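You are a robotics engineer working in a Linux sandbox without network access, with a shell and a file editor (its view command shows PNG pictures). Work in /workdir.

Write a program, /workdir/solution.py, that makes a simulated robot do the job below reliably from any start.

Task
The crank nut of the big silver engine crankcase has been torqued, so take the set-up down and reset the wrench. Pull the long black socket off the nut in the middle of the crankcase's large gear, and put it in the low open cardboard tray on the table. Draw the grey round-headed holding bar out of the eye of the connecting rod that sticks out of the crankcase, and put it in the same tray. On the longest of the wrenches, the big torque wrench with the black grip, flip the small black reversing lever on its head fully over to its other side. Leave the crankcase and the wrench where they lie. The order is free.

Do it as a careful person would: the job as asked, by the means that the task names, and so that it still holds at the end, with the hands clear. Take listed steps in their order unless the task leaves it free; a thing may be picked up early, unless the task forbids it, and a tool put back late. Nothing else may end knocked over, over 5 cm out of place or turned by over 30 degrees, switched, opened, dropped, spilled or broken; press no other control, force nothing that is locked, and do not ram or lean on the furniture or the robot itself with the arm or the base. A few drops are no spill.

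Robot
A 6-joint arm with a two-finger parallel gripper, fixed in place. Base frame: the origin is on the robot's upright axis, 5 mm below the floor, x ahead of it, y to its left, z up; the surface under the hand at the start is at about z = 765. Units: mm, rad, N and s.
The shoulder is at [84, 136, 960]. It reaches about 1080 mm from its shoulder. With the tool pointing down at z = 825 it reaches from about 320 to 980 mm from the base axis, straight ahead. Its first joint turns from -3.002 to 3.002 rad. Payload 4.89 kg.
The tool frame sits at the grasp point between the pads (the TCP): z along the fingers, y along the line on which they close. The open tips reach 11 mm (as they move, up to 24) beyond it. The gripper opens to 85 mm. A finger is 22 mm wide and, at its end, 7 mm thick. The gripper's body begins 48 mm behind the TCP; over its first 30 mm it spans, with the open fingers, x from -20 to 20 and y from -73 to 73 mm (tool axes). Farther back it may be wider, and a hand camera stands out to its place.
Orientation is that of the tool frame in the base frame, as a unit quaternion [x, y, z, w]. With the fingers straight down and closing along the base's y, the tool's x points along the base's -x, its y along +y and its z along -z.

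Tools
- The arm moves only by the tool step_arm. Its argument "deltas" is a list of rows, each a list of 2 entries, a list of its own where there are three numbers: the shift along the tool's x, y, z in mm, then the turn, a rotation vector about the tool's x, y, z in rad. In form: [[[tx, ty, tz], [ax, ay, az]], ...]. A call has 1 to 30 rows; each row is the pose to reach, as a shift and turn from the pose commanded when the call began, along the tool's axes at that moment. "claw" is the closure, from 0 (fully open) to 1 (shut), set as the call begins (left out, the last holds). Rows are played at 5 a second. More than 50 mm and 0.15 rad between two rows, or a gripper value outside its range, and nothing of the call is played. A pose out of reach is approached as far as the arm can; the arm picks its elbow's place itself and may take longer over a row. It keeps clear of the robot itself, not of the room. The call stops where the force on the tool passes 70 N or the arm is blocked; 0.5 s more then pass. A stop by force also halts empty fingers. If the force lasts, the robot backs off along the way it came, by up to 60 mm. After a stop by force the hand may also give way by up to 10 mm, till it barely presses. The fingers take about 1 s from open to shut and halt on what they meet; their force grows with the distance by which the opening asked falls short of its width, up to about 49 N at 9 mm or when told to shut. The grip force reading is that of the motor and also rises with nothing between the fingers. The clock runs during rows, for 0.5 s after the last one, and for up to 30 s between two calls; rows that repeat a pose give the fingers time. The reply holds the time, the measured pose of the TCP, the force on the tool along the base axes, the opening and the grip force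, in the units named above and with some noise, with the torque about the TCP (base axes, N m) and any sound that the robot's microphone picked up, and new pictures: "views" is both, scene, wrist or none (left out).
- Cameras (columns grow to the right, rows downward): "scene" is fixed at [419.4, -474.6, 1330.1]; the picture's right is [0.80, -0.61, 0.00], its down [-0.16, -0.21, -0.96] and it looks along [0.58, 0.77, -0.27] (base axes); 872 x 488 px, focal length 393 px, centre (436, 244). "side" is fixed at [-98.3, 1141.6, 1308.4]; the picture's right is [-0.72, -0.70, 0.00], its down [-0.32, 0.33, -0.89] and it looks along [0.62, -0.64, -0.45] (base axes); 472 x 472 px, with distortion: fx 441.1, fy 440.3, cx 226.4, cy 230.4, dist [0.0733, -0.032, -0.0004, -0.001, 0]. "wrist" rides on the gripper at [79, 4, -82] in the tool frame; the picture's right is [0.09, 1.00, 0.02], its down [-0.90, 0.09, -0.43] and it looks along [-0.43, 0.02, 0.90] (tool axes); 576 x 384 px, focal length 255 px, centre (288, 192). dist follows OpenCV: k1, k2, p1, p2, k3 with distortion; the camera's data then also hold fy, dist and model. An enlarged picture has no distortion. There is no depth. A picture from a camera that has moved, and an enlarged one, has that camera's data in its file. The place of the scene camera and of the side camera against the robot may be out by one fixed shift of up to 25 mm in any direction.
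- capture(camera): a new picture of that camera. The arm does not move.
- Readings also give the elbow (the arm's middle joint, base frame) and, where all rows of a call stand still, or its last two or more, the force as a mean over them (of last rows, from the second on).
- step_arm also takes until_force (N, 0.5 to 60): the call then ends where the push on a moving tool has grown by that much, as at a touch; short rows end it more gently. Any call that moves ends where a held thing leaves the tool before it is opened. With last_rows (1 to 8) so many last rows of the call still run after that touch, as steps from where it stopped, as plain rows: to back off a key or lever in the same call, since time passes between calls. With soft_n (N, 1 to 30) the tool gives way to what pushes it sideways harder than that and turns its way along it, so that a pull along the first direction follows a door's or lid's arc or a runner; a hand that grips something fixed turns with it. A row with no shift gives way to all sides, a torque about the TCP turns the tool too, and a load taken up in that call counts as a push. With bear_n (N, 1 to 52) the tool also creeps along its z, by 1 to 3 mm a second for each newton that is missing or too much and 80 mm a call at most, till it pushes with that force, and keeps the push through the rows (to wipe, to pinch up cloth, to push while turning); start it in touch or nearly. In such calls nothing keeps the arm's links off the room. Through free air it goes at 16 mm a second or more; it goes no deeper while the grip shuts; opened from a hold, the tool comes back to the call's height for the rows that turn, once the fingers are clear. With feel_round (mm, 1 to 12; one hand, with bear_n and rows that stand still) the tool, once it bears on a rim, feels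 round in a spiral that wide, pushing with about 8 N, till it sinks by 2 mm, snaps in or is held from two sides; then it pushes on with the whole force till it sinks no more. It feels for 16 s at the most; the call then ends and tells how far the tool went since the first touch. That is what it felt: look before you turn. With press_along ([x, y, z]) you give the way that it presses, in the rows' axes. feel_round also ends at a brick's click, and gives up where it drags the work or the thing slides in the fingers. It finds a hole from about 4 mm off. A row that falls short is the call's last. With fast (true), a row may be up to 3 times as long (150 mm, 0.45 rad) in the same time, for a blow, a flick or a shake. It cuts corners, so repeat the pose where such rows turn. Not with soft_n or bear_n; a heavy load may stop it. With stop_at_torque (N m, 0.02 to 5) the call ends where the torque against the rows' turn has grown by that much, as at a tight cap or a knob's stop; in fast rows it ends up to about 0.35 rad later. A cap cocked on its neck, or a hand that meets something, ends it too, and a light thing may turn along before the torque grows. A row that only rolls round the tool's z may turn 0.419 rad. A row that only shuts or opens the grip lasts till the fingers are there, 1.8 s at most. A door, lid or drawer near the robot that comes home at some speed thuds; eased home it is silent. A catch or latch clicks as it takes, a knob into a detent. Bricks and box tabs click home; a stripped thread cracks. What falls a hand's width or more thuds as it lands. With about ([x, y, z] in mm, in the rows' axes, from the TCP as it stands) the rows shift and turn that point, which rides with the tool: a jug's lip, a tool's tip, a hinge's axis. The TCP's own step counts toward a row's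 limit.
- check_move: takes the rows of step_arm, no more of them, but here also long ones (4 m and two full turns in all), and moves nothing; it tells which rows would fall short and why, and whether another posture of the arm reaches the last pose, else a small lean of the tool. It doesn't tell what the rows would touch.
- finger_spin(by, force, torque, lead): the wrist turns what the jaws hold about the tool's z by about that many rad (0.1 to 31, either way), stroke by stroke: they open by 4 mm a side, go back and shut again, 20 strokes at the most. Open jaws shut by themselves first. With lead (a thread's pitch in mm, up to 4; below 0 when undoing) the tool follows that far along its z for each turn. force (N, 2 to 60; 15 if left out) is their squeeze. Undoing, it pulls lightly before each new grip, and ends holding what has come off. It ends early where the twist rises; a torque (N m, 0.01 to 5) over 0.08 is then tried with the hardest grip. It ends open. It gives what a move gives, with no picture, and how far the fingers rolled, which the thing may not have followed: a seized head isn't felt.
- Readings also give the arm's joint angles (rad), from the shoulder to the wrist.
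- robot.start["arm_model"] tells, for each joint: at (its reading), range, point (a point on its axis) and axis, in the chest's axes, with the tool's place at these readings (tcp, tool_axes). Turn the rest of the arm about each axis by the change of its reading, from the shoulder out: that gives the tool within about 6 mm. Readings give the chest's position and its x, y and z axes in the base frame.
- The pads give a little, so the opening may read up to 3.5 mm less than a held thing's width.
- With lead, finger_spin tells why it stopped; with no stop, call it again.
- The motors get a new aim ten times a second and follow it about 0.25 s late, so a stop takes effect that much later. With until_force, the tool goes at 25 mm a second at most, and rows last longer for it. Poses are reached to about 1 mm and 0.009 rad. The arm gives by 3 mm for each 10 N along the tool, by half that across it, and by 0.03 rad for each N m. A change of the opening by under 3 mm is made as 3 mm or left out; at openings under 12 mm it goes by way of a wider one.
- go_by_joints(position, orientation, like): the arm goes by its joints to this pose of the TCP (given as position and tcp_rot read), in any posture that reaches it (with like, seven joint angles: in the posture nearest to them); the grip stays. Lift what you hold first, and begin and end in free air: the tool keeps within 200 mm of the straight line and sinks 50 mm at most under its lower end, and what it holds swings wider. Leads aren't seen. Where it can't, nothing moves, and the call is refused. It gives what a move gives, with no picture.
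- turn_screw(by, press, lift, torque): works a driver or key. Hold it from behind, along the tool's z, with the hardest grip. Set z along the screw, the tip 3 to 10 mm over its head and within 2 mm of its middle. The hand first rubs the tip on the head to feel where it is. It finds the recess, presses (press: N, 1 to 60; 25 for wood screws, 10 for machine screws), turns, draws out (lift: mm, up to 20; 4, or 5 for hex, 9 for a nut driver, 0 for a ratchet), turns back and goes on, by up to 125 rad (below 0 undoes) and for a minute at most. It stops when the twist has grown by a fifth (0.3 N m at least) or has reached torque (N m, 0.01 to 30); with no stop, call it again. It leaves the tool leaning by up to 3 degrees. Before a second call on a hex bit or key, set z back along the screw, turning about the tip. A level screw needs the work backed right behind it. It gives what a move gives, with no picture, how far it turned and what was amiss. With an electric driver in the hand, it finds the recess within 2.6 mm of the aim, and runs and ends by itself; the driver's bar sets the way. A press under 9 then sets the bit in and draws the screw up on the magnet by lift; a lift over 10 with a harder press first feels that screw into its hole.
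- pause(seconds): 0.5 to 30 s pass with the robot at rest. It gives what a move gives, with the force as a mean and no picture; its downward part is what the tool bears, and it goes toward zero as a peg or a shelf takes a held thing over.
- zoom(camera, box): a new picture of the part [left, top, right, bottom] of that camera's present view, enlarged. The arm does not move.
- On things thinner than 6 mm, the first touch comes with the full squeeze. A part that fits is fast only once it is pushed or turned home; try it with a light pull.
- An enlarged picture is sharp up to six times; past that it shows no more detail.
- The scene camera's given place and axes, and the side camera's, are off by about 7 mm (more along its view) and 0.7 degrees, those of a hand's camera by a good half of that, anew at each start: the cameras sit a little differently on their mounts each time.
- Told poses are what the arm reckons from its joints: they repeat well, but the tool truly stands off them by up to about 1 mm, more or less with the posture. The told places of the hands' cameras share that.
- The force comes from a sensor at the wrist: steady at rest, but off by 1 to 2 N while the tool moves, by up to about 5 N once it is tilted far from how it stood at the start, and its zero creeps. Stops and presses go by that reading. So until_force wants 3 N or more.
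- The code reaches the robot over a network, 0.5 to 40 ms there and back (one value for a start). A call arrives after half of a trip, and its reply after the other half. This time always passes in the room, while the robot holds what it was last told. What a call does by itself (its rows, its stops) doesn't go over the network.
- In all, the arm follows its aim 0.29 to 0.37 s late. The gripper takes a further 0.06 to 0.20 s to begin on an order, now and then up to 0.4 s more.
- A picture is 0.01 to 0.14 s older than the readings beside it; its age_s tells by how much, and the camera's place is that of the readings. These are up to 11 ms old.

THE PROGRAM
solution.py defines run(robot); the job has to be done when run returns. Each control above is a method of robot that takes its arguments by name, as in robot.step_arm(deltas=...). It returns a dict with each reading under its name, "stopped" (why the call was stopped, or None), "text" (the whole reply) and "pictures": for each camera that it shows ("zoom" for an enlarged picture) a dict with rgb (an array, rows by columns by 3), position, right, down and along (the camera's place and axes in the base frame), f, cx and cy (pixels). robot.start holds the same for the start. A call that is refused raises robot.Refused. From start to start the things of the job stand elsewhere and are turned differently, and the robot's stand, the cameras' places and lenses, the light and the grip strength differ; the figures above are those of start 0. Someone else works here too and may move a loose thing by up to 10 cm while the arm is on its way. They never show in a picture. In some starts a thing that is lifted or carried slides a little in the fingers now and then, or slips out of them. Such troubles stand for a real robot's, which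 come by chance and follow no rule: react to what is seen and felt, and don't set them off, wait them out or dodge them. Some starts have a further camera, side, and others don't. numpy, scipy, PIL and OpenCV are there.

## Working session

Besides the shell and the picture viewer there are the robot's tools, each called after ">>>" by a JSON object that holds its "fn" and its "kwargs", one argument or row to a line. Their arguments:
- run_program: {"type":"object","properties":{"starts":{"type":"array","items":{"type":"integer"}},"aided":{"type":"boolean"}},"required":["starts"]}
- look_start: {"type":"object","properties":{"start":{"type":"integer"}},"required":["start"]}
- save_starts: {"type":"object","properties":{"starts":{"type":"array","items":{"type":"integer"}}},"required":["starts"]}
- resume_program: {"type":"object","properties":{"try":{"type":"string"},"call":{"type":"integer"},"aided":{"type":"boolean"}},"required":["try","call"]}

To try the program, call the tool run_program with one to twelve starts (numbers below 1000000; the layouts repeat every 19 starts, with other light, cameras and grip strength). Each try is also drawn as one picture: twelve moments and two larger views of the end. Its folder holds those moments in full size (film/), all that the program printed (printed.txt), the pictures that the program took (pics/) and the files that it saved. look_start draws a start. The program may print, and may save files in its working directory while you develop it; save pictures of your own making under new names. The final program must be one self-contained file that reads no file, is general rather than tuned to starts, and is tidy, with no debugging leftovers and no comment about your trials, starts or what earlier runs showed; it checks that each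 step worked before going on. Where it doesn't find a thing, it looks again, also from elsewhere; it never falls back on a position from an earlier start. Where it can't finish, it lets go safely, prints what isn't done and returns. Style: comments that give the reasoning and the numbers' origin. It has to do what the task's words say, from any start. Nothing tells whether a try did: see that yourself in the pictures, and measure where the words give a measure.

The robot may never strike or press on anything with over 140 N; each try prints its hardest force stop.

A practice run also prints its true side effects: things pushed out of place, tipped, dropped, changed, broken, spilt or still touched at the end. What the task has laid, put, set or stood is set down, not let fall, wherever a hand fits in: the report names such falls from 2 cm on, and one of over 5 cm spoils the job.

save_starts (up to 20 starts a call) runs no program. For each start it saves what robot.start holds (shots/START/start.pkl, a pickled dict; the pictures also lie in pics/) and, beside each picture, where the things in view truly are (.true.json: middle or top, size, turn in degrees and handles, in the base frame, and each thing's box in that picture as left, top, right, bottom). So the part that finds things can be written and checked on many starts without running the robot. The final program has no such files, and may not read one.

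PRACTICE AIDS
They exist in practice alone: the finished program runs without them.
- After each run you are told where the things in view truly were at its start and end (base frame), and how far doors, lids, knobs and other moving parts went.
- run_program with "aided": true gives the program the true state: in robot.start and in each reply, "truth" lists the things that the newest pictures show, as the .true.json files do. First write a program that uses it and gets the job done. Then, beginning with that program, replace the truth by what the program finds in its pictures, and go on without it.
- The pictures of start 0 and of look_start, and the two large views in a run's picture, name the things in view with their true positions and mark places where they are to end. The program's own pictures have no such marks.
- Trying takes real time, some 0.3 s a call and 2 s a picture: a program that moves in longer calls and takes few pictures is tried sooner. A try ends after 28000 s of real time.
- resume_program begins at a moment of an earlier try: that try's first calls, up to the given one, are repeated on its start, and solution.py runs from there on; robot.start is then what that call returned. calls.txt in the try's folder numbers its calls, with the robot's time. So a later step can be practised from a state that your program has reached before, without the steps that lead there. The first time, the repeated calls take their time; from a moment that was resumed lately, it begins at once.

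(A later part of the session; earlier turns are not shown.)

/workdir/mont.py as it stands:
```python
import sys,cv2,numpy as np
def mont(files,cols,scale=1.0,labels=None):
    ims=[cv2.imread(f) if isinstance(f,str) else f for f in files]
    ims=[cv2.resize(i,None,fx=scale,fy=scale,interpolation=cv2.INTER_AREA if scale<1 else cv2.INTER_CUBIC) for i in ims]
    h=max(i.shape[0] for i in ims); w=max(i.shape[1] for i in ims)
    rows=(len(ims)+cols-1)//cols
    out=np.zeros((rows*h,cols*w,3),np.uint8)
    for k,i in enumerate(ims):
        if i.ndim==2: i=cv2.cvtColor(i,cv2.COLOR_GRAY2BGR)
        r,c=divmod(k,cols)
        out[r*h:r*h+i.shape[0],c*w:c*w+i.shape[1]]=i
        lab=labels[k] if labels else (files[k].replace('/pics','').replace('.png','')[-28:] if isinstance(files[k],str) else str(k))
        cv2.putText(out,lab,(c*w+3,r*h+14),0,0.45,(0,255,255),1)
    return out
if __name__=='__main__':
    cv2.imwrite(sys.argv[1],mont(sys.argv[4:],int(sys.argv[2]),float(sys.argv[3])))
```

```bash
cd /workdir; ls runs/003_start0 runs/003_start0/pics; head -c 3500 runs/003_start0/printed.txt; head -c 1000 runs/003_start0/calls.txt; python3 mont.py v/a.jpg 3 1 runs/003_start0/pics/*zoom.png
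```

```text
runs/003_start0:
calls.txt
film
film.png
pics
printed.txt
solution.py

runs/003_start0/pics:
000_scene.json
000_scene.png
000_side.json
000_side.png
000_wrist.json
000_wrist.png
002_wrist.json
002_wrist.png
003_zoom.json
003_zoom.png
005_wrist.json
005_wrist.png
006_zoom.json
006_zoom.png
010_wrist.json
010_wrist.png
011_zoom.json
011_zoom.png
013_wrist.json
013_wrist.png
014_zoom.json
014_zoom.png
018_wrist.json
018_wrist.png
019_zoom.json
019_zoom.png
022_wrist.json
022_wrist.png
023_zoom.json
023_zoom.png
<class 'list'> ['stopped', 'text', 'clock', 'position', 'tcp_rot', 'wrist_force', 'wrist_torque', 'gripper_width', 'grasp_force', 'joint angles', 'elbow', 'chest position', 'chest axes', 'truth', 'pictures', 'arm_model']
[ 748.39  246.24 1148.75] clock: 2.1
position: [748.0, 246.1, 1148.4]
tcp_rot: [0.029, 0.996, -0.085, -0.004]
wrist_force: [-0.3, -0.4, 0.3]
wrist_torque: [0.07, -0.07, 0.01]
gripper_width: 85.3
grasp_force: 0.1
joint angles: [0.213, 0.646, 0.0, 0.688, 1.283, 1.735, 0.276]
elbow: [308.9, 60.8, 1299.2]
joints allow a turn about the tool's z of: [2.793, -3.316]
chest position: [-0.1, 0.1, 959.9]
chest axes: [[1.0, 0.0001, 0.0], [-0.0001, 1.0, 0.0], [0.0, 0.0, 1.0]]
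{'position': array([ 668.5,  268.1, 1228.9]), 'right': array([-0.03,  0.98, -0.19]), 'down': array([0.91, 0.11, 0.41]), 'along': array([ 0.42, -0.16, -0.89]), 'f': 576.2, 'cx': 289.1, 'cy': 192.0, 'age_s': 0.03, 'rgb': (384, 576, 3)}
2.26 times; it has an f, cx and cy of its own
skip [ 643.06   95.45 1038.74]
[ 779.44   12.2  1065.49] clock: 4.4
position: [779.6, 11.6, 1065.6]
tcp_rot: [0.008, 0.933, 0.351, -0.082]
wrist_force: [0.6, 0.0, 0.5]
wrist_torque: [-0.05, 0.08, 0.08]
gripper_width: 85.3
grasp_force: 0.0
joint angles: [-0.367, 0.709, 0.0, 0.845, 1.087, 0.977, -0.494]
elbow: [320.0, -93.0, 1283.0]
joints allow a turn about the tool's z of: [3.491, -2.443]
chest position: [-0.1, -0.0, 959.9]
chest axes: [[1.0, -0.0002, 0.0], [0.0002, 1.0, 0.0], [0.0, 0.0, 1.0]]
{'position': array([ 712. ,  -42.8, 1141.7]), 'right': array([-0.02,  0.76,  0.65]), 'down': array([ 0.96, -0.18,  0.23]), 'along': array([ 0.29,  0.63, -0.72]), 'f': 907.0, 'cx': 288.0, 'cy': 195.6, 'age_s': 0.037, 'rgb': (384, 576, 3)}
3.56 times; it has an f, cx and cy of its own
[ 845.54  156.37 1124.19] clock: 6.8
position: [809.3, 78.3, 1110.3]
tcp_rot: [0.019, 0.97, 0.192, -0.147]
wrist_force: [0.4, 0.1, 0.2]
wrist_torque: [-0.02, 0.06, 0.06]
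gripper_width: 85.3
grasp_force: 0.1
joint angles: [-0.182, 1.033, 0.0, 0.054, 0.719, 1.243, -0.204]
elbow: [419.8, -58.9, 1177.9]
out of reach, approached as far as the arm can: row 3 (row 3: joint 3 at its end (1 is at the shoulder); short by 7.0 mm and 0.035 rad)
joints allow a turn about the tool's z of: [3.142, -2.793]
chest position: [-0.1, 0.1, 959.9]
chest axes: [[1.0, 0.0002, 0.0], [-0.0002, 1.0, 0.0], [0.0, 0.0, 1.0]]
{'position': array([ 754.8,   49.1, 1207.8]), 'right': array([0.  , 0.93, 0.37]), 'down': array([ 0.99, -0.06,  0.15]), 'along': array([ 0.16,  0.37, -0.92]), 'f': 907.0, 'cx': 309.3, 'cy': 195.6, 'age_s': 0.047, 'rgb': (384, 576, 3)}
3.56 times; it has an f, cx and cy of its own
[ 780.42  463.21 1081.45] clock: 9.3
position: [760.8, 373.9, 1175.5]
tcp_rot: [0.027, 0.975, 0.197, -0.098]
wrist_force: [0.9, -0.2, 0.4]
wrist_torque: [0.01, 0.12, 0.06]
gripper_width: 85.3
grasp_force: 0.0
joint angles: [0.19, 0.955, 0.0, 0.082, 0.923, 1.141, 0.22]
elbow: [398.9, 72.0, 1206.0]
out of reach, approached as far as the arm can: row 8 (row 8: joint 3 at its end (1 is at the shoulder); short by 10.0 mm and 0.0 rad)
joints allow a turn about the tool's z of: [2.793, -3.142]
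chest position: [-0.1, 0.1, 959.9]
chest axes: [[1.0, 0.0001, 0.0], [-0.0001, 1.0, 0.0], [0.0, 0.0, 1.0]]
{'position': array([ 696.3,  346.2, 1267.2]), 'right': array([-0.  ,  0.93,  0.38]), 'down': array([ 0.97, -0.1 ,  0.24]), 'along': array([ 0.26,  0.37, -0.89]), 'f': 1883.7, 'cx': 539.1, 'cy': 406.2, 'age_s': 0.044, 'rgb': (384, 576, 3)}
7.38 times; it has an f, cx 1 2.1 s step_arm
2 2.1 s capture
3 2.2 s zoom
4 4.4 s step_arm
5 4.4 s capture
6 4.5 s zoom
7 5.4 s step_arm
8 6.8 s step_arm
9 6.8 s capture
10 6.8 s zoom
11 9.3 s step_arm
12 9.3 s capture
13 9.3 s zoom
14 10.2 s step_arm
15 12.0 s step_arm
16 12.1 s capture
17 12.1 s zoom
18 13.8 s step_arm
19 16.1 s step_arm
20 16.1 s capture
21 16.1 s zoom
22 17.1 s step_arm
```

View /workdir/v/a.jpg

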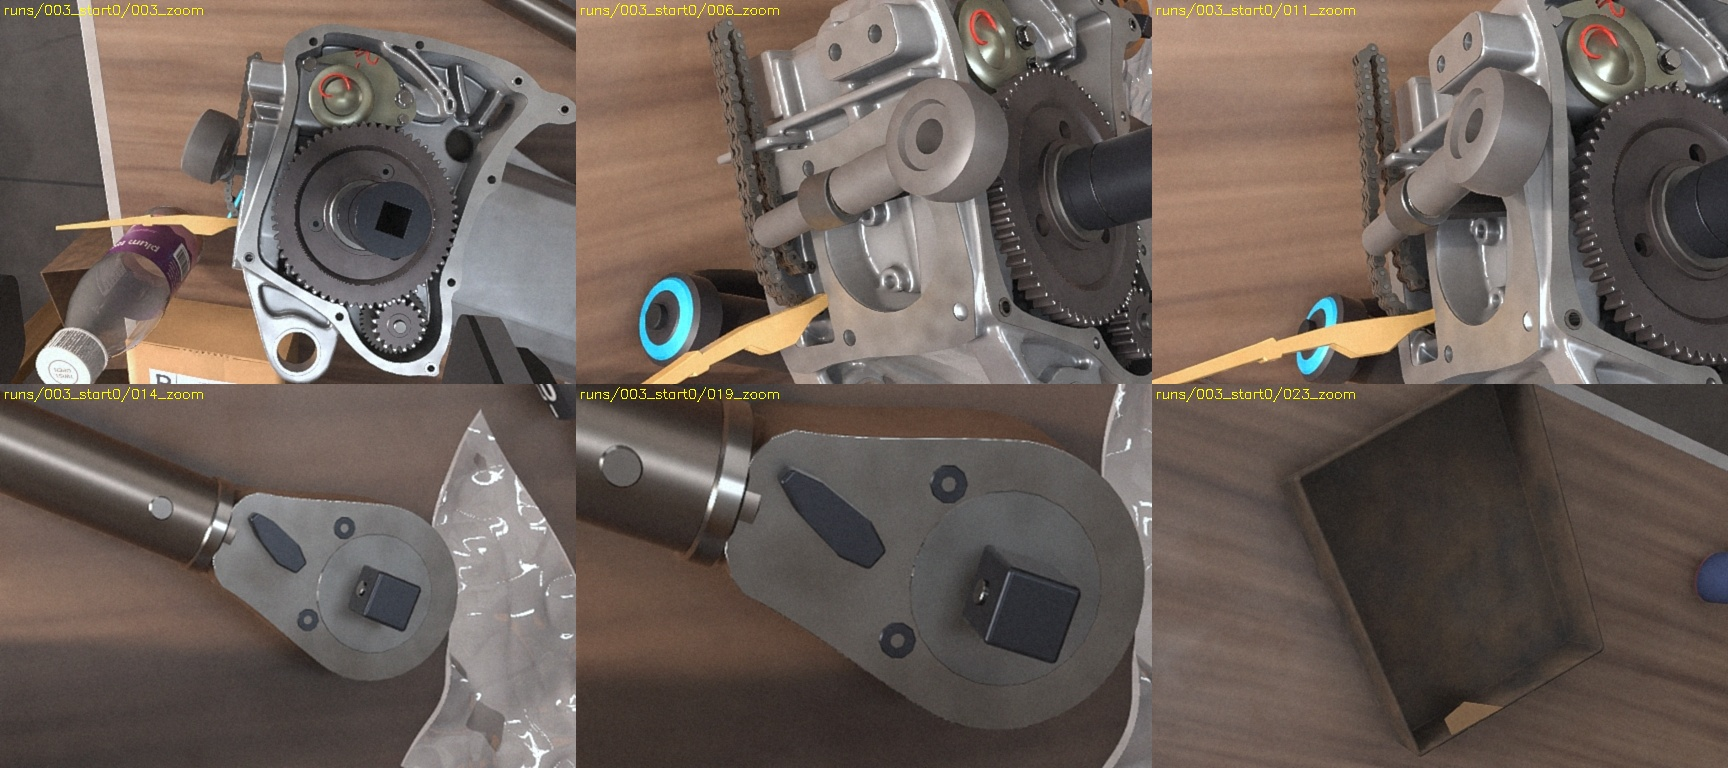

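```bash
cd /workdir && mkdir -p parts && python3 -c "
import pickle,glob
for f in sorted(glob.glob('shots/*/start.pkl')):
    d=pickle.load(open(f,'rb')); w=d['pictures']['wrist']; print(f[6:-10],list(d['pictures']),[k for k in w if k in('dist','fy')],w['f'],w['cx'],w['cy'],w['along'],w['right'],d['joint angles'])
" | head -32
cat > parts/arm0.py <<'E'
import numpy as np, cv2, pickle, time
from scipy.spatial.transform import Rotation
np.set_printoptions(precision=2,suppress=True,linewidth=200)
UP = np.array([0.0, 0.0, 1.0])

def unit(v):
    v = np.asarray(v, float)
    return v / np.linalg.norm(v, axis=-1, keepdims=True)
def turn(vector):
    return Rotation.from_rotvec(vector).as_matrix()
def turn_of(matrix):
    return Rotation.from_matrix(matrix).as_rotvec()
def heading(angle):
    return np.array([np.cos(angle), np.sin(angle), 0.0])
def frame(z, x):
    z = unit(z); x = unit(np.asarray(x, float) - z * np.dot(x, z))
    return np.column_stack([x, np.cross(z, x), z])

class Kinematics:
    def __init__(self, start):
        model = start["arm_model"]
        chest, axes = np.array(start["chest position"]), np.array(start["chest axes"]).T
        self.used = [i for i, axis in enumerate(model["axis"]) if np.any(axis)]
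        self.at = np.array(model["at"])[self.used]
        self.limits = np.array(model["range"])[self.used]
        self.points = chest + np.array(model["point"])[self.used] @ axes.T
        self.axes = unit(np.array(model["axis"])[self.used] @ axes.T)
        self.tcp = chest + axes @ model["tcp"]
        self.tool = turn(turn_of(axes @ np.array(model["tool_axes"]).T))
    def forward(self, joints):
        R, t = np.eye(3), np.zeros(3)
        points, axes = [], []
        for point, axis, step in zip(self.points, self.axes, turn(self.axes * (joints - self.at)[:, None])):
            points.append(R @ point + t); axes.append(R @ axis)
            t = t + R @ (point - step @ point); R = R @ step
        return R @ self.tcp + t, R @ self.tool, np.array(points), np.array(axes)
    def bearing(self, point):
        d = point - self.points[0]
        return np.arctan2(d[1], d[0])
    def solve(self, p, R):
        joints = self.at.copy()
        joints[0] += (self.bearing(p) - self.bearing(self.tcp) + np.pi) % (2 * np.pi) - np.pi
        now = self.forward(joints)[1]
        rel = now.T @ R
        joints[5] += np.arctan2(rel[1, 0] - rel[0, 1], rel[0, 0] + rel[1, 1])
        for _ in range(40):
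            at, now, points, axes = self.forward(joints)
            miss = np.r_[(p - at) / 300, turn_of(R @ now.T)]
            if np.abs(miss).max() < 1e-4:
                joints[5] = (joints[5] + np.pi) % (2 * np.pi) - np.pi
                inside = np.all((joints > self.limits[:, 0] + 0.03) & (joints < self.limits[:, 1] - 0.03))
                return joints if inside and joints[2] > 0.25 and 0.3 < joints[4] < 2.84 else None
            J = np.vstack([np.cross(axes, at - points).T / 300, axes.T])
            step = np.linalg.solve(J.T @ J + 1e-3 * np.eye(6), J.T @ miss)
            joints += step * min(1.0, 0.4 / np.abs(step).max())
        return None

class Arm:
    def __init__(s, robot):
        s.robot = robot; s.T = {}; s.note(robot.start); s.kin = Kinematics(robot.start)
        w = robot.start['pictures']['wrist']
        s.cam_p = s.R.T @ (w['position'] - s.p); s.cam_R = turn(turn_of(s.R.T @ np.column_stack([w['right'], w['down'], w['along']])))
        s.shots = []
    def note(s, r):
        if 'position' in r:
            s.last = r
            s.p = np.array(r['position']); s.R = Rotation.from_quat(r['tcp_rot']).as_matrix()
        for t in r.get('truth') or []: s.T[t['name']] = t
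        return r
    def play(s, poses, **k):
        for i in range(0, len(poses), 30):
            rows = [[(s.R.T @ (p - s.p)).tolist(), turn_of(s.R.T @ R).tolist()] for p, R in poses[i:i + 30]]
            r = s.note(s.robot.step_arm(deltas=rows, **k))
            if r['stopped'] or 'out of reach' in r['text']:
                print('STOP', r['stopped'], [l for l in r['text'].split('\n') if 'reach' in l]); break
        return r
    def line(s, p, R=None, step=30, rate=0.1, hold=0, **k):
        R = s.R if R is None else R
        w = turn_of(s.R.T @ R); n = max(1, int(np.ceil(max(np.linalg.norm(p - s.p) / step, np.linalg.norm(w) / rate))))
        return s.play([(s.p + (p - s.p) * f, s.R @ turn(w * f)) for f in list(np.arange(1, n + 1) / n) + [1] * hold], **k)
    def travel(s, p, R, hold=1, **k):
        q1 = s.kin.solve(p, R)
        if q1 is None: print('unreachable', p); return None
        q0 = np.array(s.last['joint angles'])[s.kin.used]
        fs = np.linspace(0, 1, 41); way = [s.kin.forward(q0 + (q1 - q0) * f)[:2] for f in fs]
        cost = np.r_[0, np.cumsum([max(np.linalg.norm(b[0] - a[0]) / 38, np.linalg.norm(turn_of(a[1].T @ b[1])) / 0.11) for a, b in zip(way, way[1:])])]
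        n = int(cost[-1]) + 1; off = s.p - way[0][0]
        poses = []
        for f in np.interp(np.arange(1, n + 1) / n * cost[-1], cost, fs):
            a, b = s.kin.forward(q0 + (q1 - q0) * f)[:2]; poses.append((a + off * (1 - f), b))
        poses += [poses[-1]] * hold
        for i in range(0, len(poses), 20):
            r = s.play(poses[i:i + 20], **k)
            if r['stopped']: break
        return r
    def look_pose(s, target, dist, along, down):
        along = unit(along); down = unit(np.asarray(down, float) - along * np.dot(down, along))
        R = np.column_stack([np.cross(down, along), down, along]) @ s.cam_R.T
        return np.asarray(target) - along * dist - R @ s.cam_p, R
    def keep(s, r, name, tag):
        pic = dict(r['pictures'][name]); pic['tcp'] = s.p.copy(); pic['R'] = s.R.copy(); pic['tag'] = tag; pic['truth'] = r.get('truth')
        s.shots.append(pic); return pic
    def cap(s, tag='', cam='wrist'):
        return s.keep(s.note(s.robot.capture(camera=cam)), cam, tag)
    def zoom(s, P, mm, tag=''):
        w = s.robot.start['pictures']['wrist']
        d = (s.R @ s.cam_R).T @ (P - s.p - s.R @ s.cam_p)
        u = np.array([w['cx'], w['cy']]) + w['f'] * d[:2] / d[2]; h = min(192, max(32, w['f'] * mm / d[2]))
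        u = np.clip(u, [h * 1.5, h], [576 - h * 1.5, 384 - h])
        return s.keep(s.note(s.robot.zoom(camera='wrist', box=[int(b) for b in (u[0] - h * 1.5, u[1] - h, u[0] + h * 1.5, u[1] + h)])), 'zoom', tag)
    def dump(s):
        pickle.dump(dict(shots=s.shots, T=s.T, cam_p=s.cam_p, cam_R=s.cam_R, start=s.robot.start), open('data.pkl', 'wb'))
def case_frame(T):
    so = np.array(T['deep socket']['centre']); b = np.array(T['crank holding bar']['centre'])
    d = so - b; return so, turn(UP * (np.arctan2(d[1], d[0]) - np.pi / 2))
E
cat parts/arm0.py > solution.py; cat >> solution.py <<'E'
def run(robot):
    t0=time.time()
    a=Arm(robot)
    so,G=case_frame(a.T); W=lambda *p: so+G@np.array(p,float)
    bar=W(0,-103.6,-62); lev=W(-27,205,-177); tray=np.array(a.T['card tray']['top'])
    z=robot.zoom(camera='scene',box=[130,100,400,270]); print(z.keys())
    mid=(so+bar)/2; head=W(-20,-100,-30)
    V=[('case',mid,300,al,dn,80) for al,dn in [([.41,-.17,-.89],[1,0,0]),([.41,-.17,-.89],[0,1,0]),([.41,-.17,-.89],[0,-1,0]),([.41,-.17,-.89],[-1,.6,0]),([.75,-.2,-.63],[1,0,0]),([.55,.45,-.7],[1,0,0]),([.3,.7,-.62],[1,0,0]),([.3,-.6,-.7],[1,0,0]),([.1,0,-1],[-1,.6,0]),([.2,.3,-.9],[0,1,0])]]
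    V+=[('lev',lev,290,al,dn,40) for al,dn in [([.4,0,-1],[1,0,0]),([0,0,-1],[-1,0,0]),([.3,.3,-1],[0,1,0]),([.3,-.4,-1],[0.3,-1,0]),([.8,0,-.7],[1,0,0])]]
    V+=[('tray',tray,420,al,dn,150) for al,dn in [([.2,.4,-1],[.5,1,0]),([-.3,.5,-1],[0,1,0]),([.6,.2,-1],[1,0,0])]]
    for tag,tgt,dist,al,dn,mm in V:
        p,R=a.look_pose(tgt,dist,G@al,G@dn)
        if tag=='tray' and a.p[2]<1040: a.line(a.p+UP*150)
        r=a.travel(p,R,hold=2)
        if r is None: continue
        print(tag,p,a.p-p,turn_of(R.T@a.R)*1000,a.kin.solve(p,R),r['joint angles'],time.time()-t0)
        a.cap(tag+'_wide'); a.zoom(tgt,mm,tag)
    a.dump()
E
```

```text
0 ['scene', 'wrist', 'side'] [] 255.1 288.0 192.0 [ 0.4312  0.0206 -0.902 ] [-0.0883  0.9959 -0.0195] [-0.178, -0.023, 0.0, 1.573, 1.553, 1.571, -0.178]
1 ['scene', 'wrist', 'side'] [] 227.2 288.0 192.0 [ 0.4656  0.0172 -0.8848] [-0.0427  0.9991 -0.0031] [1.052, -0.202, 0.0, 1.679, 1.477, 1.571, 1.052]
10 ['scene', 'wrist', 'side'] [] 229.1 288.0 192.0 [ 0.3602  0.0258 -0.9326] [-0.0982  0.9951 -0.0104] [-1.417, 0.07, 0.0, 1.471, 1.539, 1.571, -1.417]
1000 ['scene', 'wrist', 'side'] [] 279.4 288.0 192.0 [ 0.4547  0.0549 -0.889 ] [-0.109   0.994   0.0057] [1.031, 0.082, 0.0, 1.386, 1.47, 1.571, 1.031]
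1001 ['scene', 'wrist', 'side'] [] 232.0 288.0 192.0 [ 0.4383 -0.0279 -0.8984] [-6.000e-04  9.995e-01 -3.130e-02] [1.241, 0.131, 0.0, 1.428, 1.56, 1.571, 1.241]
1002 ['scene', 'wrist', 'side'] [] 260.6 288.0 192.0 [ 0.388  -0.0047 -0.9216] [-0.0744  0.9965 -0.0364] [-0.415, -0.009, 0.0, 1.412, 1.403, 1.571, -0.415]
11 ['scene', 'wrist', 'side'] [] 280.3 288.0 192.0 [ 0.426   0.0546 -0.9031] [-0.0943  0.9954  0.0157] [0.332, -0.096, 0.0, 1.574, 1.482, 1.571, 0.33]
12 ['scene', 'wrist', 'side'] [] 232.8 288.0 192.0 [ 0.4845 -0.0338 -0.8741] [-0.0328  0.9979 -0.0567] [0.023, -0.234, 0.0, 1.792, 1.56, 1.571, 0.024]
13 ['scene', 'wrist', 'side'] [] 252.1 288.0 192.0 [ 0.3993 -0.0576 -0.915 ] [ 0.1155  0.9932 -0.0121] [0.845, 0.058, 0.0, 1.391, 1.449, 1.571, 0.845]
14 ['scene', 'wrist', 'side'] [] 259.4 288.0 192.0 [ 0.3582 -0.0354 -0.933 ] [ 0.0606  0.998  -0.0145] [0.386, 0.054, 0.0, 1.56, 1.616, 1.571, 0.386]
15 ['scene', 'wrist', 'side'] [] 265.9 288.0 192.0 [ 0.3724 -0.0304 -0.9276] [0.0874 0.9961 0.0024] [-0.305, -0.141, 0.0, 1.618, 1.477, 1.571, -0.307]
16 ['scene', 'wrist', 'side'] [] 281.3 288.0 192.0 [ 0.4593  0.0487 -0.8869] [-0.0756  0.9971  0.0156] [-0.007, -0.106, 0.0, 1.749, 1.639, 1.571, -0.009]
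17 ['scene', 'wrist', 'side'] [] 263.0 288.0 192.0 [ 0.4075  0.0169 -0.9131] [-0.0246  0.9997  0.0076] [0.654, -0.133, 0.0, 1.604, 1.471, 1.569, 0.654]
18 ['scene', 'wrist', 'side'] [] 283.1 288.0 192.0 [ 0.4015  0.011  -0.9158] [-0.053   0.9986 -0.0113] [1.026, -0.08, 0.0, 1.587, 1.504, 1.571, 1.026]
19 ['scene', 'wrist', 'side'] [] 246.6 288.0 192.0 [ 0.3727  0.049  -0.9267] [-0.0959  0.9953  0.014 ] [0.422, -0.246, 0.0, 1.597, 1.349, 1.571, 0.422]
2 ['scene', 'wrist', 'side'] [] 281.9 288.0 192.0 [ 0.3954 -0.0118 -0.9184] [0.05   0.9987 0.0087] [-1.709, 0.099, 0.0, 1.492, 1.593, 1.571, -1.707]
20 ['scene', 'wrist', 'side'] [] 283.0 288.0 192.0 [ 0.4805 -0.035  -0.8762] [-0.0282  0.9981 -0.0553] [0.534, 0.024, 0.0, 1.419, 1.443, 1.571, 0.534]
21 ['scene', 'wrist', 'side'] [] 277.9 288.0 192.0 [ 0.3943 -0.0031 -0.919 ] [ 6.2e-03  1.0e+00 -7.0e-04] [-0.632, -0.009, 0.0, 1.45, 1.447, 1.569, -0.632]
3 ['scene', 'wrist', 'side'] [] 274.7 288.0 192.0 [ 0.506  -0.0639 -0.8602] [ 0.0285  0.9979 -0.0573] [0.157, -0.141, 0.0, 1.56, 1.421, 1.571, 0.157]
38 ['scene', 'wrist', 'side'] [] 239.9 288.0 192.0 [ 0.4423  0.0312 -0.8963] [-0.0449  0.9989  0.0126] [-0.401, 0.082, 0.0, 1.414, 1.496, 1.571, -0.4]
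4 ['scene', 'wrist', 'side'] [] 230.7 288.0 192.0 [ 0.4849 -0.0099 -0.8746] [-0.0779  0.9955 -0.0544] [0.447, -0.063, 0.0, 1.656, 1.593, 1.571, 0.447]
5 ['scene', 'wrist', 'side'] [] 266.6 288.0 192.0 [ 0.3537 -0.0421 -0.9344] [-0.0573  0.9961 -0.0666] [-0.719, 0.028, 0.0, 1.628, 1.656, 1.571, -0.717]
50003 ['scene', 'wrist', 'side'] [] 256.1 288.0 192.0 [ 0.4231 -0.023  -0.9058] [ 0.0129  0.9997 -0.0194] [0.15, -0.33, 0.0, 1.874, 1.546, 1.571, 0.148]
50004 ['scene', 'wrist', 'side'] [] 239.0 288.0 192.0 [ 0.4858 -0.0303 -0.8735] [ 0.05    0.9987 -0.0068] [0.716, 0.037, 0.0, 1.52, 1.555, 1.571, 0.716]
57 ['scene', 'wrist', 'side'] [] 266.9 288.0 192.0 [ 0.3611 -0.0247 -0.9322] [ 0.0284  0.9995 -0.0156] [0.976, 0.093, 0.0, 1.548, 1.641, 1.571, 0.976]
6 ['scene', 'wrist', 'side'] [] 246.5 288.0 192.0 [ 0.4263 -0.0457 -0.9034] [ 0.0023  0.9988 -0.0494] [0.082, -0.204, 0.0, 1.559, 1.354, 1.571, 0.082]
7 ['scene', 'wrist', 'side'] [] 282.1 288.0 192.0 [ 0.446   0.0267 -0.8947] [-0.0963  0.9952 -0.0183] [-0.586, -0.007, 0.0, 1.433, 1.428, 1.571, -0.586]
777777 ['scene', 'wrist', 'side'] [] 246.6 288.0 192.0 [ 0.4108  0.0595 -0.9098] [0.0613 0.9938 0.0927] [0.304, -0.021, 0.0, 1.63, 1.613, 1.571, 0.302]
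8 ['scene', 'wrist', 'side'] [] 230.8 288.0 192.0 [ 0.3498  0.0125 -0.9367] [0.0091 0.9998 0.0168] [0.754, 0.04, 0.0, 1.525, 1.566, 1.571, 0.754]
9 ['scene', 'wrist', 'side'] [] 236.7 288.0 192.0 [ 0.3634 -0.0316 -0.9311] [-1.000e-04  9.994e-01 -3.390e-02] [0.152, -0.215, 0.0, 1.653, 1.44, 1.571, 0.152]
999999 ['scene', 'wrist', 'side'] [] 247.9 288.0 192.0 [ 0.4785  0.0404 -0.8771] [0.0551 0.9956 0.0759] [-0.023, 0.009, 0.0, 1.524, 1.532, 1.571, -0.023]
```

>>> {"fn": "run_program", "kwargs": {
  "starts": [0],
  "aided": true
}}

```text
start 0: the program ran to its end; ended at 82 s after 57 calls; force stops 0; side effects: none; picture: runs/004_start0/film.png
truly, at the start (base frame, mm): deep socket middle [805.0, 268.0, 965.0], turned -105.0 degrees; card tray top [453.0, 805.0, 769.0], turned 134.0 degrees; crank holding bar middle [808.0, 165.0, 903.0], turned -109.0 degrees; large torque wrench setting grip middle [620.0, 136.0, 783.0], turned to 0.0 degrees (shut 0.0, open 270.0); connecting rod middle [818.0, 197.0, 882.0], turned to -12.3 degrees (shut 0.0, open 360.0); large starter gear middle [826.0, 260.0, 921.0], turned to 0.0 degrees (shut 0.0, open 360.0); cam chain middle [775.0, 166.0, 813.0], turned to -3.1 degrees (shut -100.0, open 100.0); chain tensioner guide middle [872.0, 115.0, 879.0], turned to -0.0 degrees (shut 0.0, open 12.0); cam chain middle [796.0, 165.0, 823.0], turned to -5.5 degrees (shut -100.0, open 100.0); cam chain middle [821.0, 163.0, 834.0], turned to 1.4 degrees (shut -100.0, open 100.0); bottle cap middle [946.0, 75.0, 953.0], turned -83.0 degrees; cam chain middle [847.0, 162.0, 847.0], turned to -1.5 degrees (shut -100.0, open 100.0); crankshaft middle [845.0, 252.0, 881.0], turned to -0.2 degrees (shut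 0.0, open 360.0)
truly, at the end (base frame, mm): deep socket middle [805.0, 268.0, 965.0], turned -105.0 degrees; card tray top [453.0, 805.0, 769.0], turned 134.0 degrees; crank holding bar middle [808.0, 165.0, 903.0], turned -109.0 degrees; large torque wrench reversing lever middle [766.0, 468.0, 791.0], turned to -0.0 degrees (shut 0.0, open 50.0); low cardboard tray middle [453.0, 805.0, 789.0], turned 134.0 degrees; measuring jug middle [420.0, 438.0, 837.0], turned -67.0 degrees; lube cap middle [382.0, 1057.0, 856.0], turned -160.0 degrees; assembly lube bottle middle [382.0, 1057.0, 811.0], turned -160.0 degrees; lid middle [735.0, 918.0, 980.0], turned -3.0 degrees
truly, parts that move: large torque wrench setting grip turns from 0 (shut) to 270 (open) degrees: 0 at the start, 0 to 0 on the way, 0 at the end; connecting rod turns from 0 (shut) to 360 (open) degrees: -12.3 at the start, -12.3 to -12.3 on the way, -12.3 at the end; large starter gear turns from 0 (shut) to 360 (open) degrees: 0 at the start, 0 to 0 on the way, 0 at the end; cam chain turns from -100 (shut) to 100 (open) degrees: -3.1 at the start, -3.1 to -3.1 on the way, -3.1 at the end; chain tensioner guide turns from 0 (shut) to 12 (open) degrees: -0 at the start, -0 to -0 on the way, -0 at the end; cam chain turns from -100 (shut) to 100 (open) degrees: -5.5 at the start, -5.5 to -5.5 on the way, -5.5 at the end; cam chain turns from -100 (shut) to 100 (open) degrees: 1.4 at the start, 1.4 to 1.4 on the way, 1.4 at the end; cam chain turns from -100 (shut) to 100 (open) degrees: -1.5 at the start, -1.5 to -1.5 on the way, -1.5 at the end
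7, 2.29, -0.962] 5.484660863876343
case [ 716.86  209.56 1107.04] [ 0.14 -0.46  0.06] [ 2.54  0.57 -1.36] [0.01 0.21 1.62 2.28 1.29 1.65] [0.012, 0.215, 0.0, 1.616, 2.276, 1.29, 1.646] 10.875080108642578
case [ 702.66  271.98 1089.35] [-0.26  0.22 -0.55] [-0.5   8.41  0.2 ] [ 0.42  0.37  1.68  2.71  2.23 -2.31] [0.424, 0.37, 0.0, 1.681, 2.719, 2.239, -2.311] 17.83725929260254
case [ 686.67  250.73 1083.91] [ 0.53 -0.03 -0.41] [ 4.36  0.15 -1.21] [0.31 0.3  1.53 2.17 1.94 0.24] [0.312, 0.304, 0.0, 1.527, 2.164, 1.943, 0.241] 22.29745125770569
case [ 735.28  109.03 1080.5 ] [-0.78 -0.13  0.5 ] [-0.52 -5.1   3.94] [-0.25  0.35  1.41  1.75  0.97 -0.16] [-0.25, 0.351, 0.0, 1.419, 1.754, 0.965, -0.15] 24.862858533859253
case [ 788.     64.74 1055.4 ] [-0.3   0.56 -0.2 ] [ 0.01  1.74 -1.66] [-0.33  0.74  0.87  1.06  0.85 -0.53] [-0.325, 0.735, 0.0, 0.869, 1.061, 0.848, -0.536] 26.87724232673645
unreachable [ 779.35  334.35 1086.75]
case [ 759.66  241.96 1121.53] [-0.06  0.74 -0.03] [ 1.55 -0.39  7.27] [ 0.26  0.41  1.32  2.14  1.91 -2.33] [0.262, 0.407, 0.0, 1.319, 2.138, 1.911, -2.327] 31.929867029190063
case [ 774.21  191.56 1124.72] [ 0.59 -0.06 -0.32] [-2.92  8.73 -7.57] [ 0.13  0.49  1.07  1.74  1.72 -1.38] [0.131, 0.49, 0.0, 1.063, 1.733, 1.726, -1.386] 34.87501573562622
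lev [739.64 462.02 970.07] [0.56 0.18 1.73] [-6.83 -8.3   3.77] [0.42 0.89 0.71 1.55 1.53 0.48] [0.421, 0.881, 0.0, 0.721, 1.56, 1.527, 0.483] 38.110954999923706
lev [734.52 480.2  969.19] [-0.42  0.3   0.21] [-2.03  1.36 -4.74] [ 0.52  0.7   1.22  2.31  1.79 -2.6 ] [0.522, 0.7, 0.0, 1.222, 2.311, 1.794, -2.606] 43.12557792663574
lev [728.25 456.63 967.29] [ 0.05  0.17 -0.69] [-2.37  1.38  0.47] [ 0.51  0.75  1.06  1.97  1.84 -0.99] [0.513, 0.747, 0.0, 1.058, 1.969, 1.841, -0.993] 46.26754903793335
lev [721.13 499.72 963.92] [ 0.07 -0.22 -0.42] [ 1.11  0.65 -0.58] [0.49 0.76 1.03 1.98 1.59 1.83] [0.49, 0.759, 0.0, 1.031, 1.977, 1.59, 1.824] 51.101829290390015
lev [660.55 459.72 935.36] [ 0.25 -0.22  0.34] [-0.42  5.41 -6.13] [0.53 0.58 1.52 2.46 1.75 0.55] [0.531, 0.576, 0.0, 1.513, 2.457, 1.744, 0.548] 53.91523790359497
tray [ 422.15  716.77 1068.29] [ 0.65  1.13 -0.59] [4.89 0.2  0.38] [ 0.93  0.82  0.59  1.38  1.56 -0.12] [0.932, 0.826, 0.0, 0.581, 1.381, 1.56, -0.115] 57.722299337387085
unreachable [ 549.94  706.99 1050.61]
tray [ 329.28  736.08 1048.74] [-0.18 -0.18  0.66] [1.13 4.45 1.67] [1.04 0.57 1.14 1.94 1.53 1.11] [1.035, 0.572, 0.0, 1.14, 1.939, 1.527, 1.108] 60.39441108703613
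```

```bash
cd /workdir; d=$(ls -d runs/* | tail -1); ls $d; python3 mont.py v/a.jpg 3 1 $(ls $d/pics/*zoom.png | head -12);  python3 mont.py v/b.jpg 3 1 $(ls $d/pics/*zoom.png | tail -n +13)
```

```text
calls.txt
data.pkl
film
film.png
pics
printed.txt
solution.py
```

View /workdir/v/a.jpg

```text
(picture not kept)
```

View /workdir/v/b.jpg

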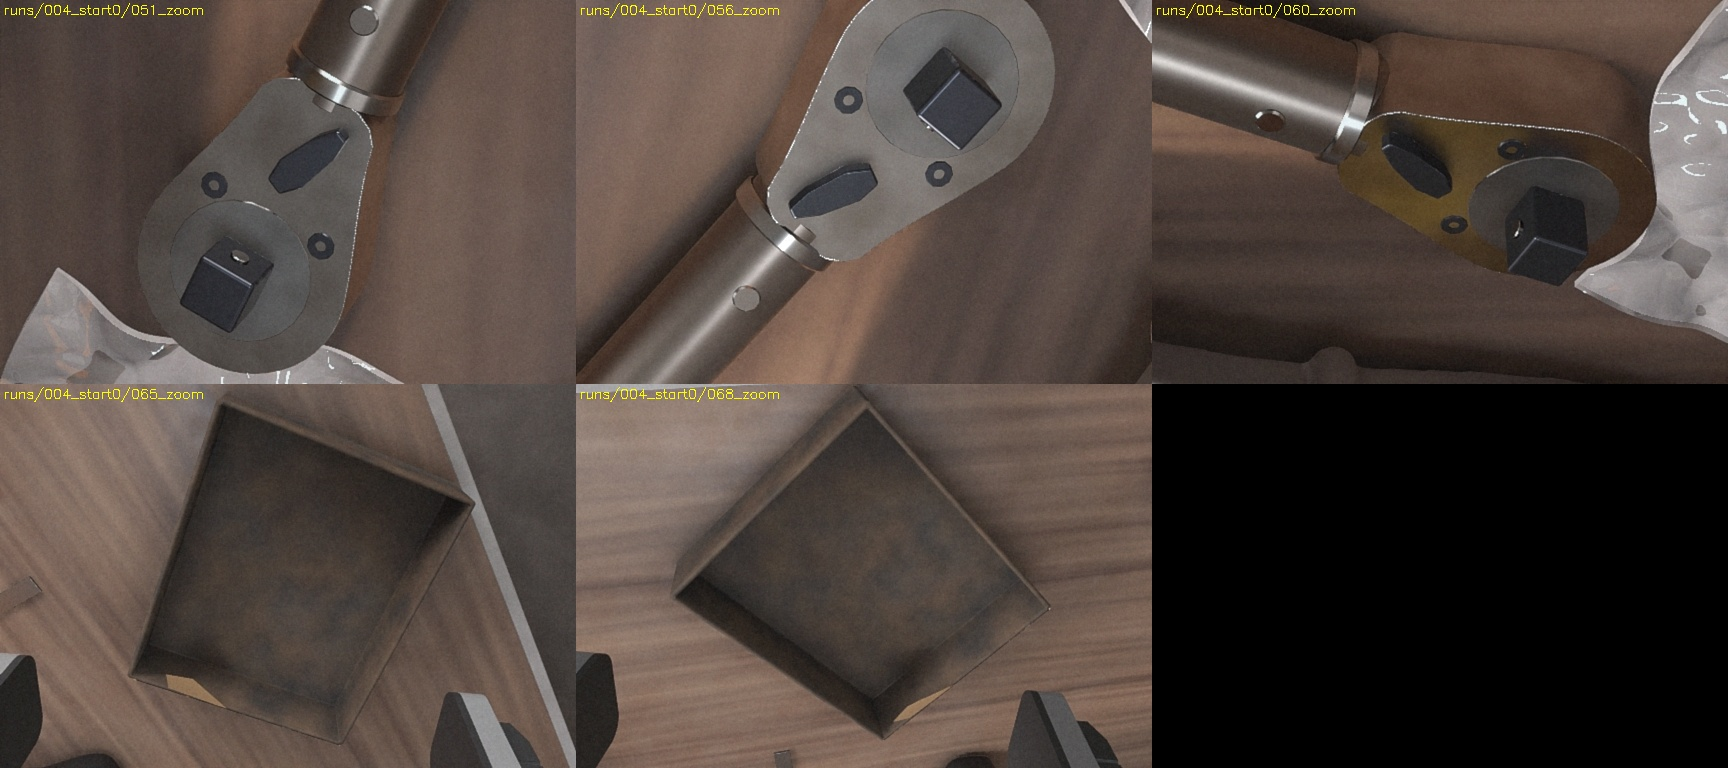

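```bash
cd /workdir && cat > he.py <<'E'
import sys; sys.path.insert(0,'parts')
from arm0 import *
from scipy.optimize import least_squares
import itertools
def feats(p):
    g=cv2.cvtColor(p['rgb'],cv2.COLOR_RGB2GRAY)
    k,d=cv2.SIFT_create(contrastThreshold=0.02,enable_precise_upscale=True).detectAndCompute(g,None)
    return np.array([q.pt for q in k]),d
def calib(shots,cam_p,cam_R,half=0.5,verbose=True,fit_f=False):
    F=[feats(p) for p in shots]; M=[]
    for i,j in itertools.combinations(range(len(shots)),2):
        m=[a for a,b in cv2.BFMatcher().knnMatch(F[i][1],F[j][1],k=2) if a.distance<0.75*b.distance]
        for a in m:
            M.append((i,j,*F[i][0][a.queryIdx],*F[j][0][a.trainIdx]))
    M=np.array(M); I=M[:,0].astype(int); J=M[:,1].astype(int)
    C=np.array([np.column_stack([p['right'],p['down'],p['along']]) for p in shots]); P=np.array([p['position'] for p in shots])
    K=np.array([[p['cx'],p['cy'],p['f']] for p in shots])
    def res(x):
        dR=turn(x[3:6]/1000); out=[]
        for idx,uv in((I,M[:,2:4]),(J,M[:,4:6])):
            r=np.c_[(uv+half-K[idx,:2])/K[idx,2:]*(1+x[6]/1000),np.ones(len(uv))]@dR.T
            out.append((P[idx]+C[idx]@x[:3],unit(np.einsum('nij,nj->ni',C[idx],r))))
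        (p,a),(q,b)=out; t=q-p
        return np.einsum('ni,ni->n',np.cross(a,b),t)/np.hypot(np.linalg.norm(np.cross(t,a),axis=1)/K[J,2],np.linalg.norm(np.cross(t,b),axis=1)/K[I,2])
    x=np.zeros(7); pri=np.array([4,4,4,7,7,7,10 if fit_f else 1e-3])
    for sc in(10,3,1,0.5):
        s=least_squares(lambda x:np.r_[res(x),0.3*x/pri],x,loss='cauchy',f_scale=sc); x=s.x
    r=res(x)
    if verbose:
        print('n',len(r),'inl',(abs(r)<1).sum(),'med',np.median(abs(r)),'before',np.median(abs(res(x*0))),'x',x,'sd',0.5*np.sqrt(np.diag(np.linalg.inv(s.jac.T@s.jac))))
    return x,(I,J,r)
if __name__=='__main__':
    D=pickle.load(open('runs/004_start0/data.pkl','rb'))
    S=[p for p in D['shots'] if p['tag']=='case']
    for half in(0,0.5):
        x,(I,J,r)=calib(S,D['cam_p'],D['cam_R'],half)
    for i,j in itertools.combinations(range(len(S)),2):
        m=(I==i)&(J==j); print((i,j,int(m.sum()),round(float(np.median(r[m])),2),round(float(np.median(abs(r[m]-np.median(r[m])))),2)),end=' ')
    print()
    calib(S,D['cam_p'],D['cam_R'],fit_f=True)
    calib(S[:3],D['cam_p'],D['cam_R']); calib(S[:5],D['cam_p'],D['cam_R']); calib(S[3:],D['cam_p'],D['cam_R'])
    S=[p for p in D['shots'] if p['tag']=='case_wide']
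    calib(S,D['cam_p'],D['cam_R']);calib(S,D['cam_p'],D['cam_R'],fit_f=True); calib(S[:3],D['cam_p'],D['cam_R'])
    for p in D['shots'][:12]: print(p['R'].T@(p['position']-p['tcp']),p['position'],p['along'].tolist(),p['f'],p['cx'],p['cy'])
    for t in D['T'].values():
        if 'size' in t: print(t['name'],t.get('centre'),t['size'])
E
python3 he.py
```

```text
n 2913 inl 1328 med 1.4248040231596866 before 10.318139807847775 x [  0.87   1.83 -80.03 -11.16   0.52  -2.49  -0.  ] sd [ 0.04  0.08 14.52  0.09  0.04  2.16  0.  ]
n 2913 inl 1135 med 2.193499917457984 before 9.79661047032222 x [ -0.66   0.59 -66.41 -13.25   3.24  -0.82  -0.  ] sd [0.01 0.   1.63 0.06 0.05 2.02 0.  ]
(0, 1, 243, -0.0, 0.79) (0, 2, 246, -0.15, 0.46) (0, 3, 223, 0.24, 0.77) (0, 4, 47, -1.04, 39.26) (0, 5, 35, 0.75, 67.51) (0, 6, 21, 10.96, 28.22) (0, 7, 69, 0.63, 12.69) (0, 8, 39, 0.33, 14.27) (1, 2, 324, -0.46, 0.88) (1, 3, 298, 0.31, 0.52) (1, 4, 55, 0.09, 22.34) (1, 5, 46, -13.43, 27.24) (1, 6, 31, -1.83, 65.12) (1, 7, 65, -0.34, 17.72) (1, 8, 45, -0.24, 46.99) (2, 3, 257, 0.22, 0.43) (2, 4, 46, 2.08, 28.68) (2, 5, 39, -15.38, 34.51) (2, 6, 17, -1.56, 71.62) (2, 7, 67, 0.37, 7.37) (2, 8, 35, -0.73, 33.79) (3, 4, 51, 1.66, 51.55) (3, 5, 39, 4.52, 39.2) (3, 6, 21, -39.73, 84.33) (3, 7, 81, 1.43, 30.95) (3, 8, 42, -2.89, 50.65) (4, 5, 58, 11.3, 57.79) (4, 6, 30, -55.32, 77.56) (4, 7, 47, 34.8, 68.02) (4, 8, 41, -22.11, 30.49) (5, 6, 46, 0.07, 11.64) (5, 7, 26, 12.22, 95.96) (5, 8, 47, 0.23, 11.59) (6, 7, 25, 39.09, 86.66) (6, 8, 37, -1.17, 29.75) (7, 8, 74, 0.08, 1.59) 
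n 2913 inl 2913 med 0.005735873582657622 before 9.79661047032222 x [     0.       -0.03 -35678.28     -0.01      0.       -0.    -1000.01] sd [    6.67     6.66 35859.47     0.19     0.19    11.67     0.13]
n 813 inl 515 med 0.649445890337429 before 8.68474158588697 x [   0.28    0.54 -136.72  -13.89    1.51   -0.83   -0.  ] sd [0.02 0.01 8.52 0.07 0.08 8.32 0.  ]
n 1790 inl 986 med 0.8217445686202196 before 7.026824779357845 x [  -0.82    1.   -217.52  -12.97    3.03   -2.96   -0.  ] sd [0.02 0.01 5.51 0.06 0.05 3.34 0.  ]
n 665 inl 99 med 42.074983693570054 before 41.042289194522795 x [ 1.98  5.46 -0.32  1.41 -4.07 -3.87 -0.  ] sd [0.43 0.6  6.43 1.88 1.3  2.9  0.  ]
n 3838 inl 2013 med 0.9050412514276862 before 2.3141416885514565 x [ 0.11  0.56 92.3  -7.54 -0.69 -1.77 -0.  ] sd [0.   0.   0.39 0.17 0.09 0.68 0.  ]
n 3838 inl 3838 med 0.004339975097967641 before 2.3141416885514565 x [     0.03     -0.07 -15193.09     -0.03     -0.        0.    -1000.  ] sd [    6.66     6.66 15348.29     0.44     0.43    11.67     0.12]
n 819 inl 557 med 0.5659203350698506 before 1.846689226268082 x [  -0.11   -0.7  -159.68  -10.81    2.7  -420.12   -0.  ] sd [0.   0.01 5.72 0.26 0.18 4.   0.  ]
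[ 80.95   3.69 -82.17] [ 681.1  263.5 1202. ] [0.4203, -0.1607, -0.8931] 255.1 288.0 192.0
[ 80.95   3.69 -82.17] [ 681.1  263.5 1202. ] [0.4203, -0.1607, -0.8931] 720.2 288.0 194.8
[ 81.1    3.36 -82.16] [ 681.6  264.2 1202.7] [0.4165, -0.1615, -0.8946] 255.1 288.0 192.0
[ 81.1    3.36 -82.16] [ 681.6  264.2 1202.7] [0.4165, -0.1615, -0.8946] 720.2 290.8 192.0
[ 81.31   3.89 -82.43] [ 681.7  263.5 1203.1] [0.4161, -0.1564, -0.8958] 255.1 288.0 192.0
[ 81.31   3.89 -82.43] [ 681.7  263.5 1203.1] [0.4161, -0.1564, -0.8958] 720.2 288.0 194.8
[ 81.37   3.71 -81.97] [ 680.5  264.4 1202. ] [0.4232, -0.1638, -0.8912] 255.1 288.0 192.0
[ 81.37   3.71 -81.97] [ 680.5  264.4 1202. ] [0.4232, -0.1638, -0.8912] 720.2 290.8 192.0
[ 81.03   3.72 -82.45] [ 580.2  270.1 1122.9] [0.7558, -0.1814, -0.6292] 255.1 288.0 192.0
[ 81.03   3.72 -82.45] [ 580.2  270.1 1122.9] [0.7558, -0.1813, -0.6292] 715.0 288.0 193.4
[ 81.09   3.54 -82.33] [ 643.9   76.3 1145. ] [0.5417, 0.465, -0.7002] 255.1 288.0 192.0
[ 81.09   3.54 -82.33] [ 643.9   76.3 1145. ] [0.5417, 0.465, -0.7002] 720.2 289.4 194.8
deep socket [805.0, 268.0, 965.0] [36.0, 33.0, 78.0]
card tray None [169.0, 208.0]
crank holding bar [808.0, 165.0, 903.0] [21.0, 40.0, 117.0]
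bottle cap [946.0, 75.0, 953.0] [40.0, 40.0, 20.0]
engine crankcase [888.0, 397.0, 858.0] [485.0, 219.0, 115.0]
large torque wrench [720.0, 357.0, 779.0] [349.0, 47.0, 23.0]
iced tea bottle [946.0, 75.0, 862.0] [69.0, 67.0, 194.0]
crank nut [820.0, 262.0, 935.0] [28.0, 24.0, 9.0]
stubby inspection lamp [916.0, 183.0, 784.0] [44.0, 42.0, 92.0]
small torque wrench [805.0, 606.0, 782.0] [166.0, 35.0, 17.0]
taper punch [768.0, 619.0, 772.0] [16.0, 14.0, 106.0]
extension bar [879.0, 607.0, 782.0] [17.0, 17.0, 51.0]
small ratchet [764.0, 699.0, 775.0] [156.0, 22.0, 12.0]
measuring jug [420.0, 438.0, 837.0] [173.0, 120.0, 145.0]
low cardboard tray [453.0, 805.0, 789.0] [177.0, 216.0, 49.0]
lube cap [382.0, 1057.0, 856.0] [28.0, 28.0, 23.0]
assembly lube bottle [382.0, 1057.0, 811.0] [41.0, 41.0, 92.0]
lid [735.0, 918.0, 980.0] [40.0, 40.0, 22.0]
```

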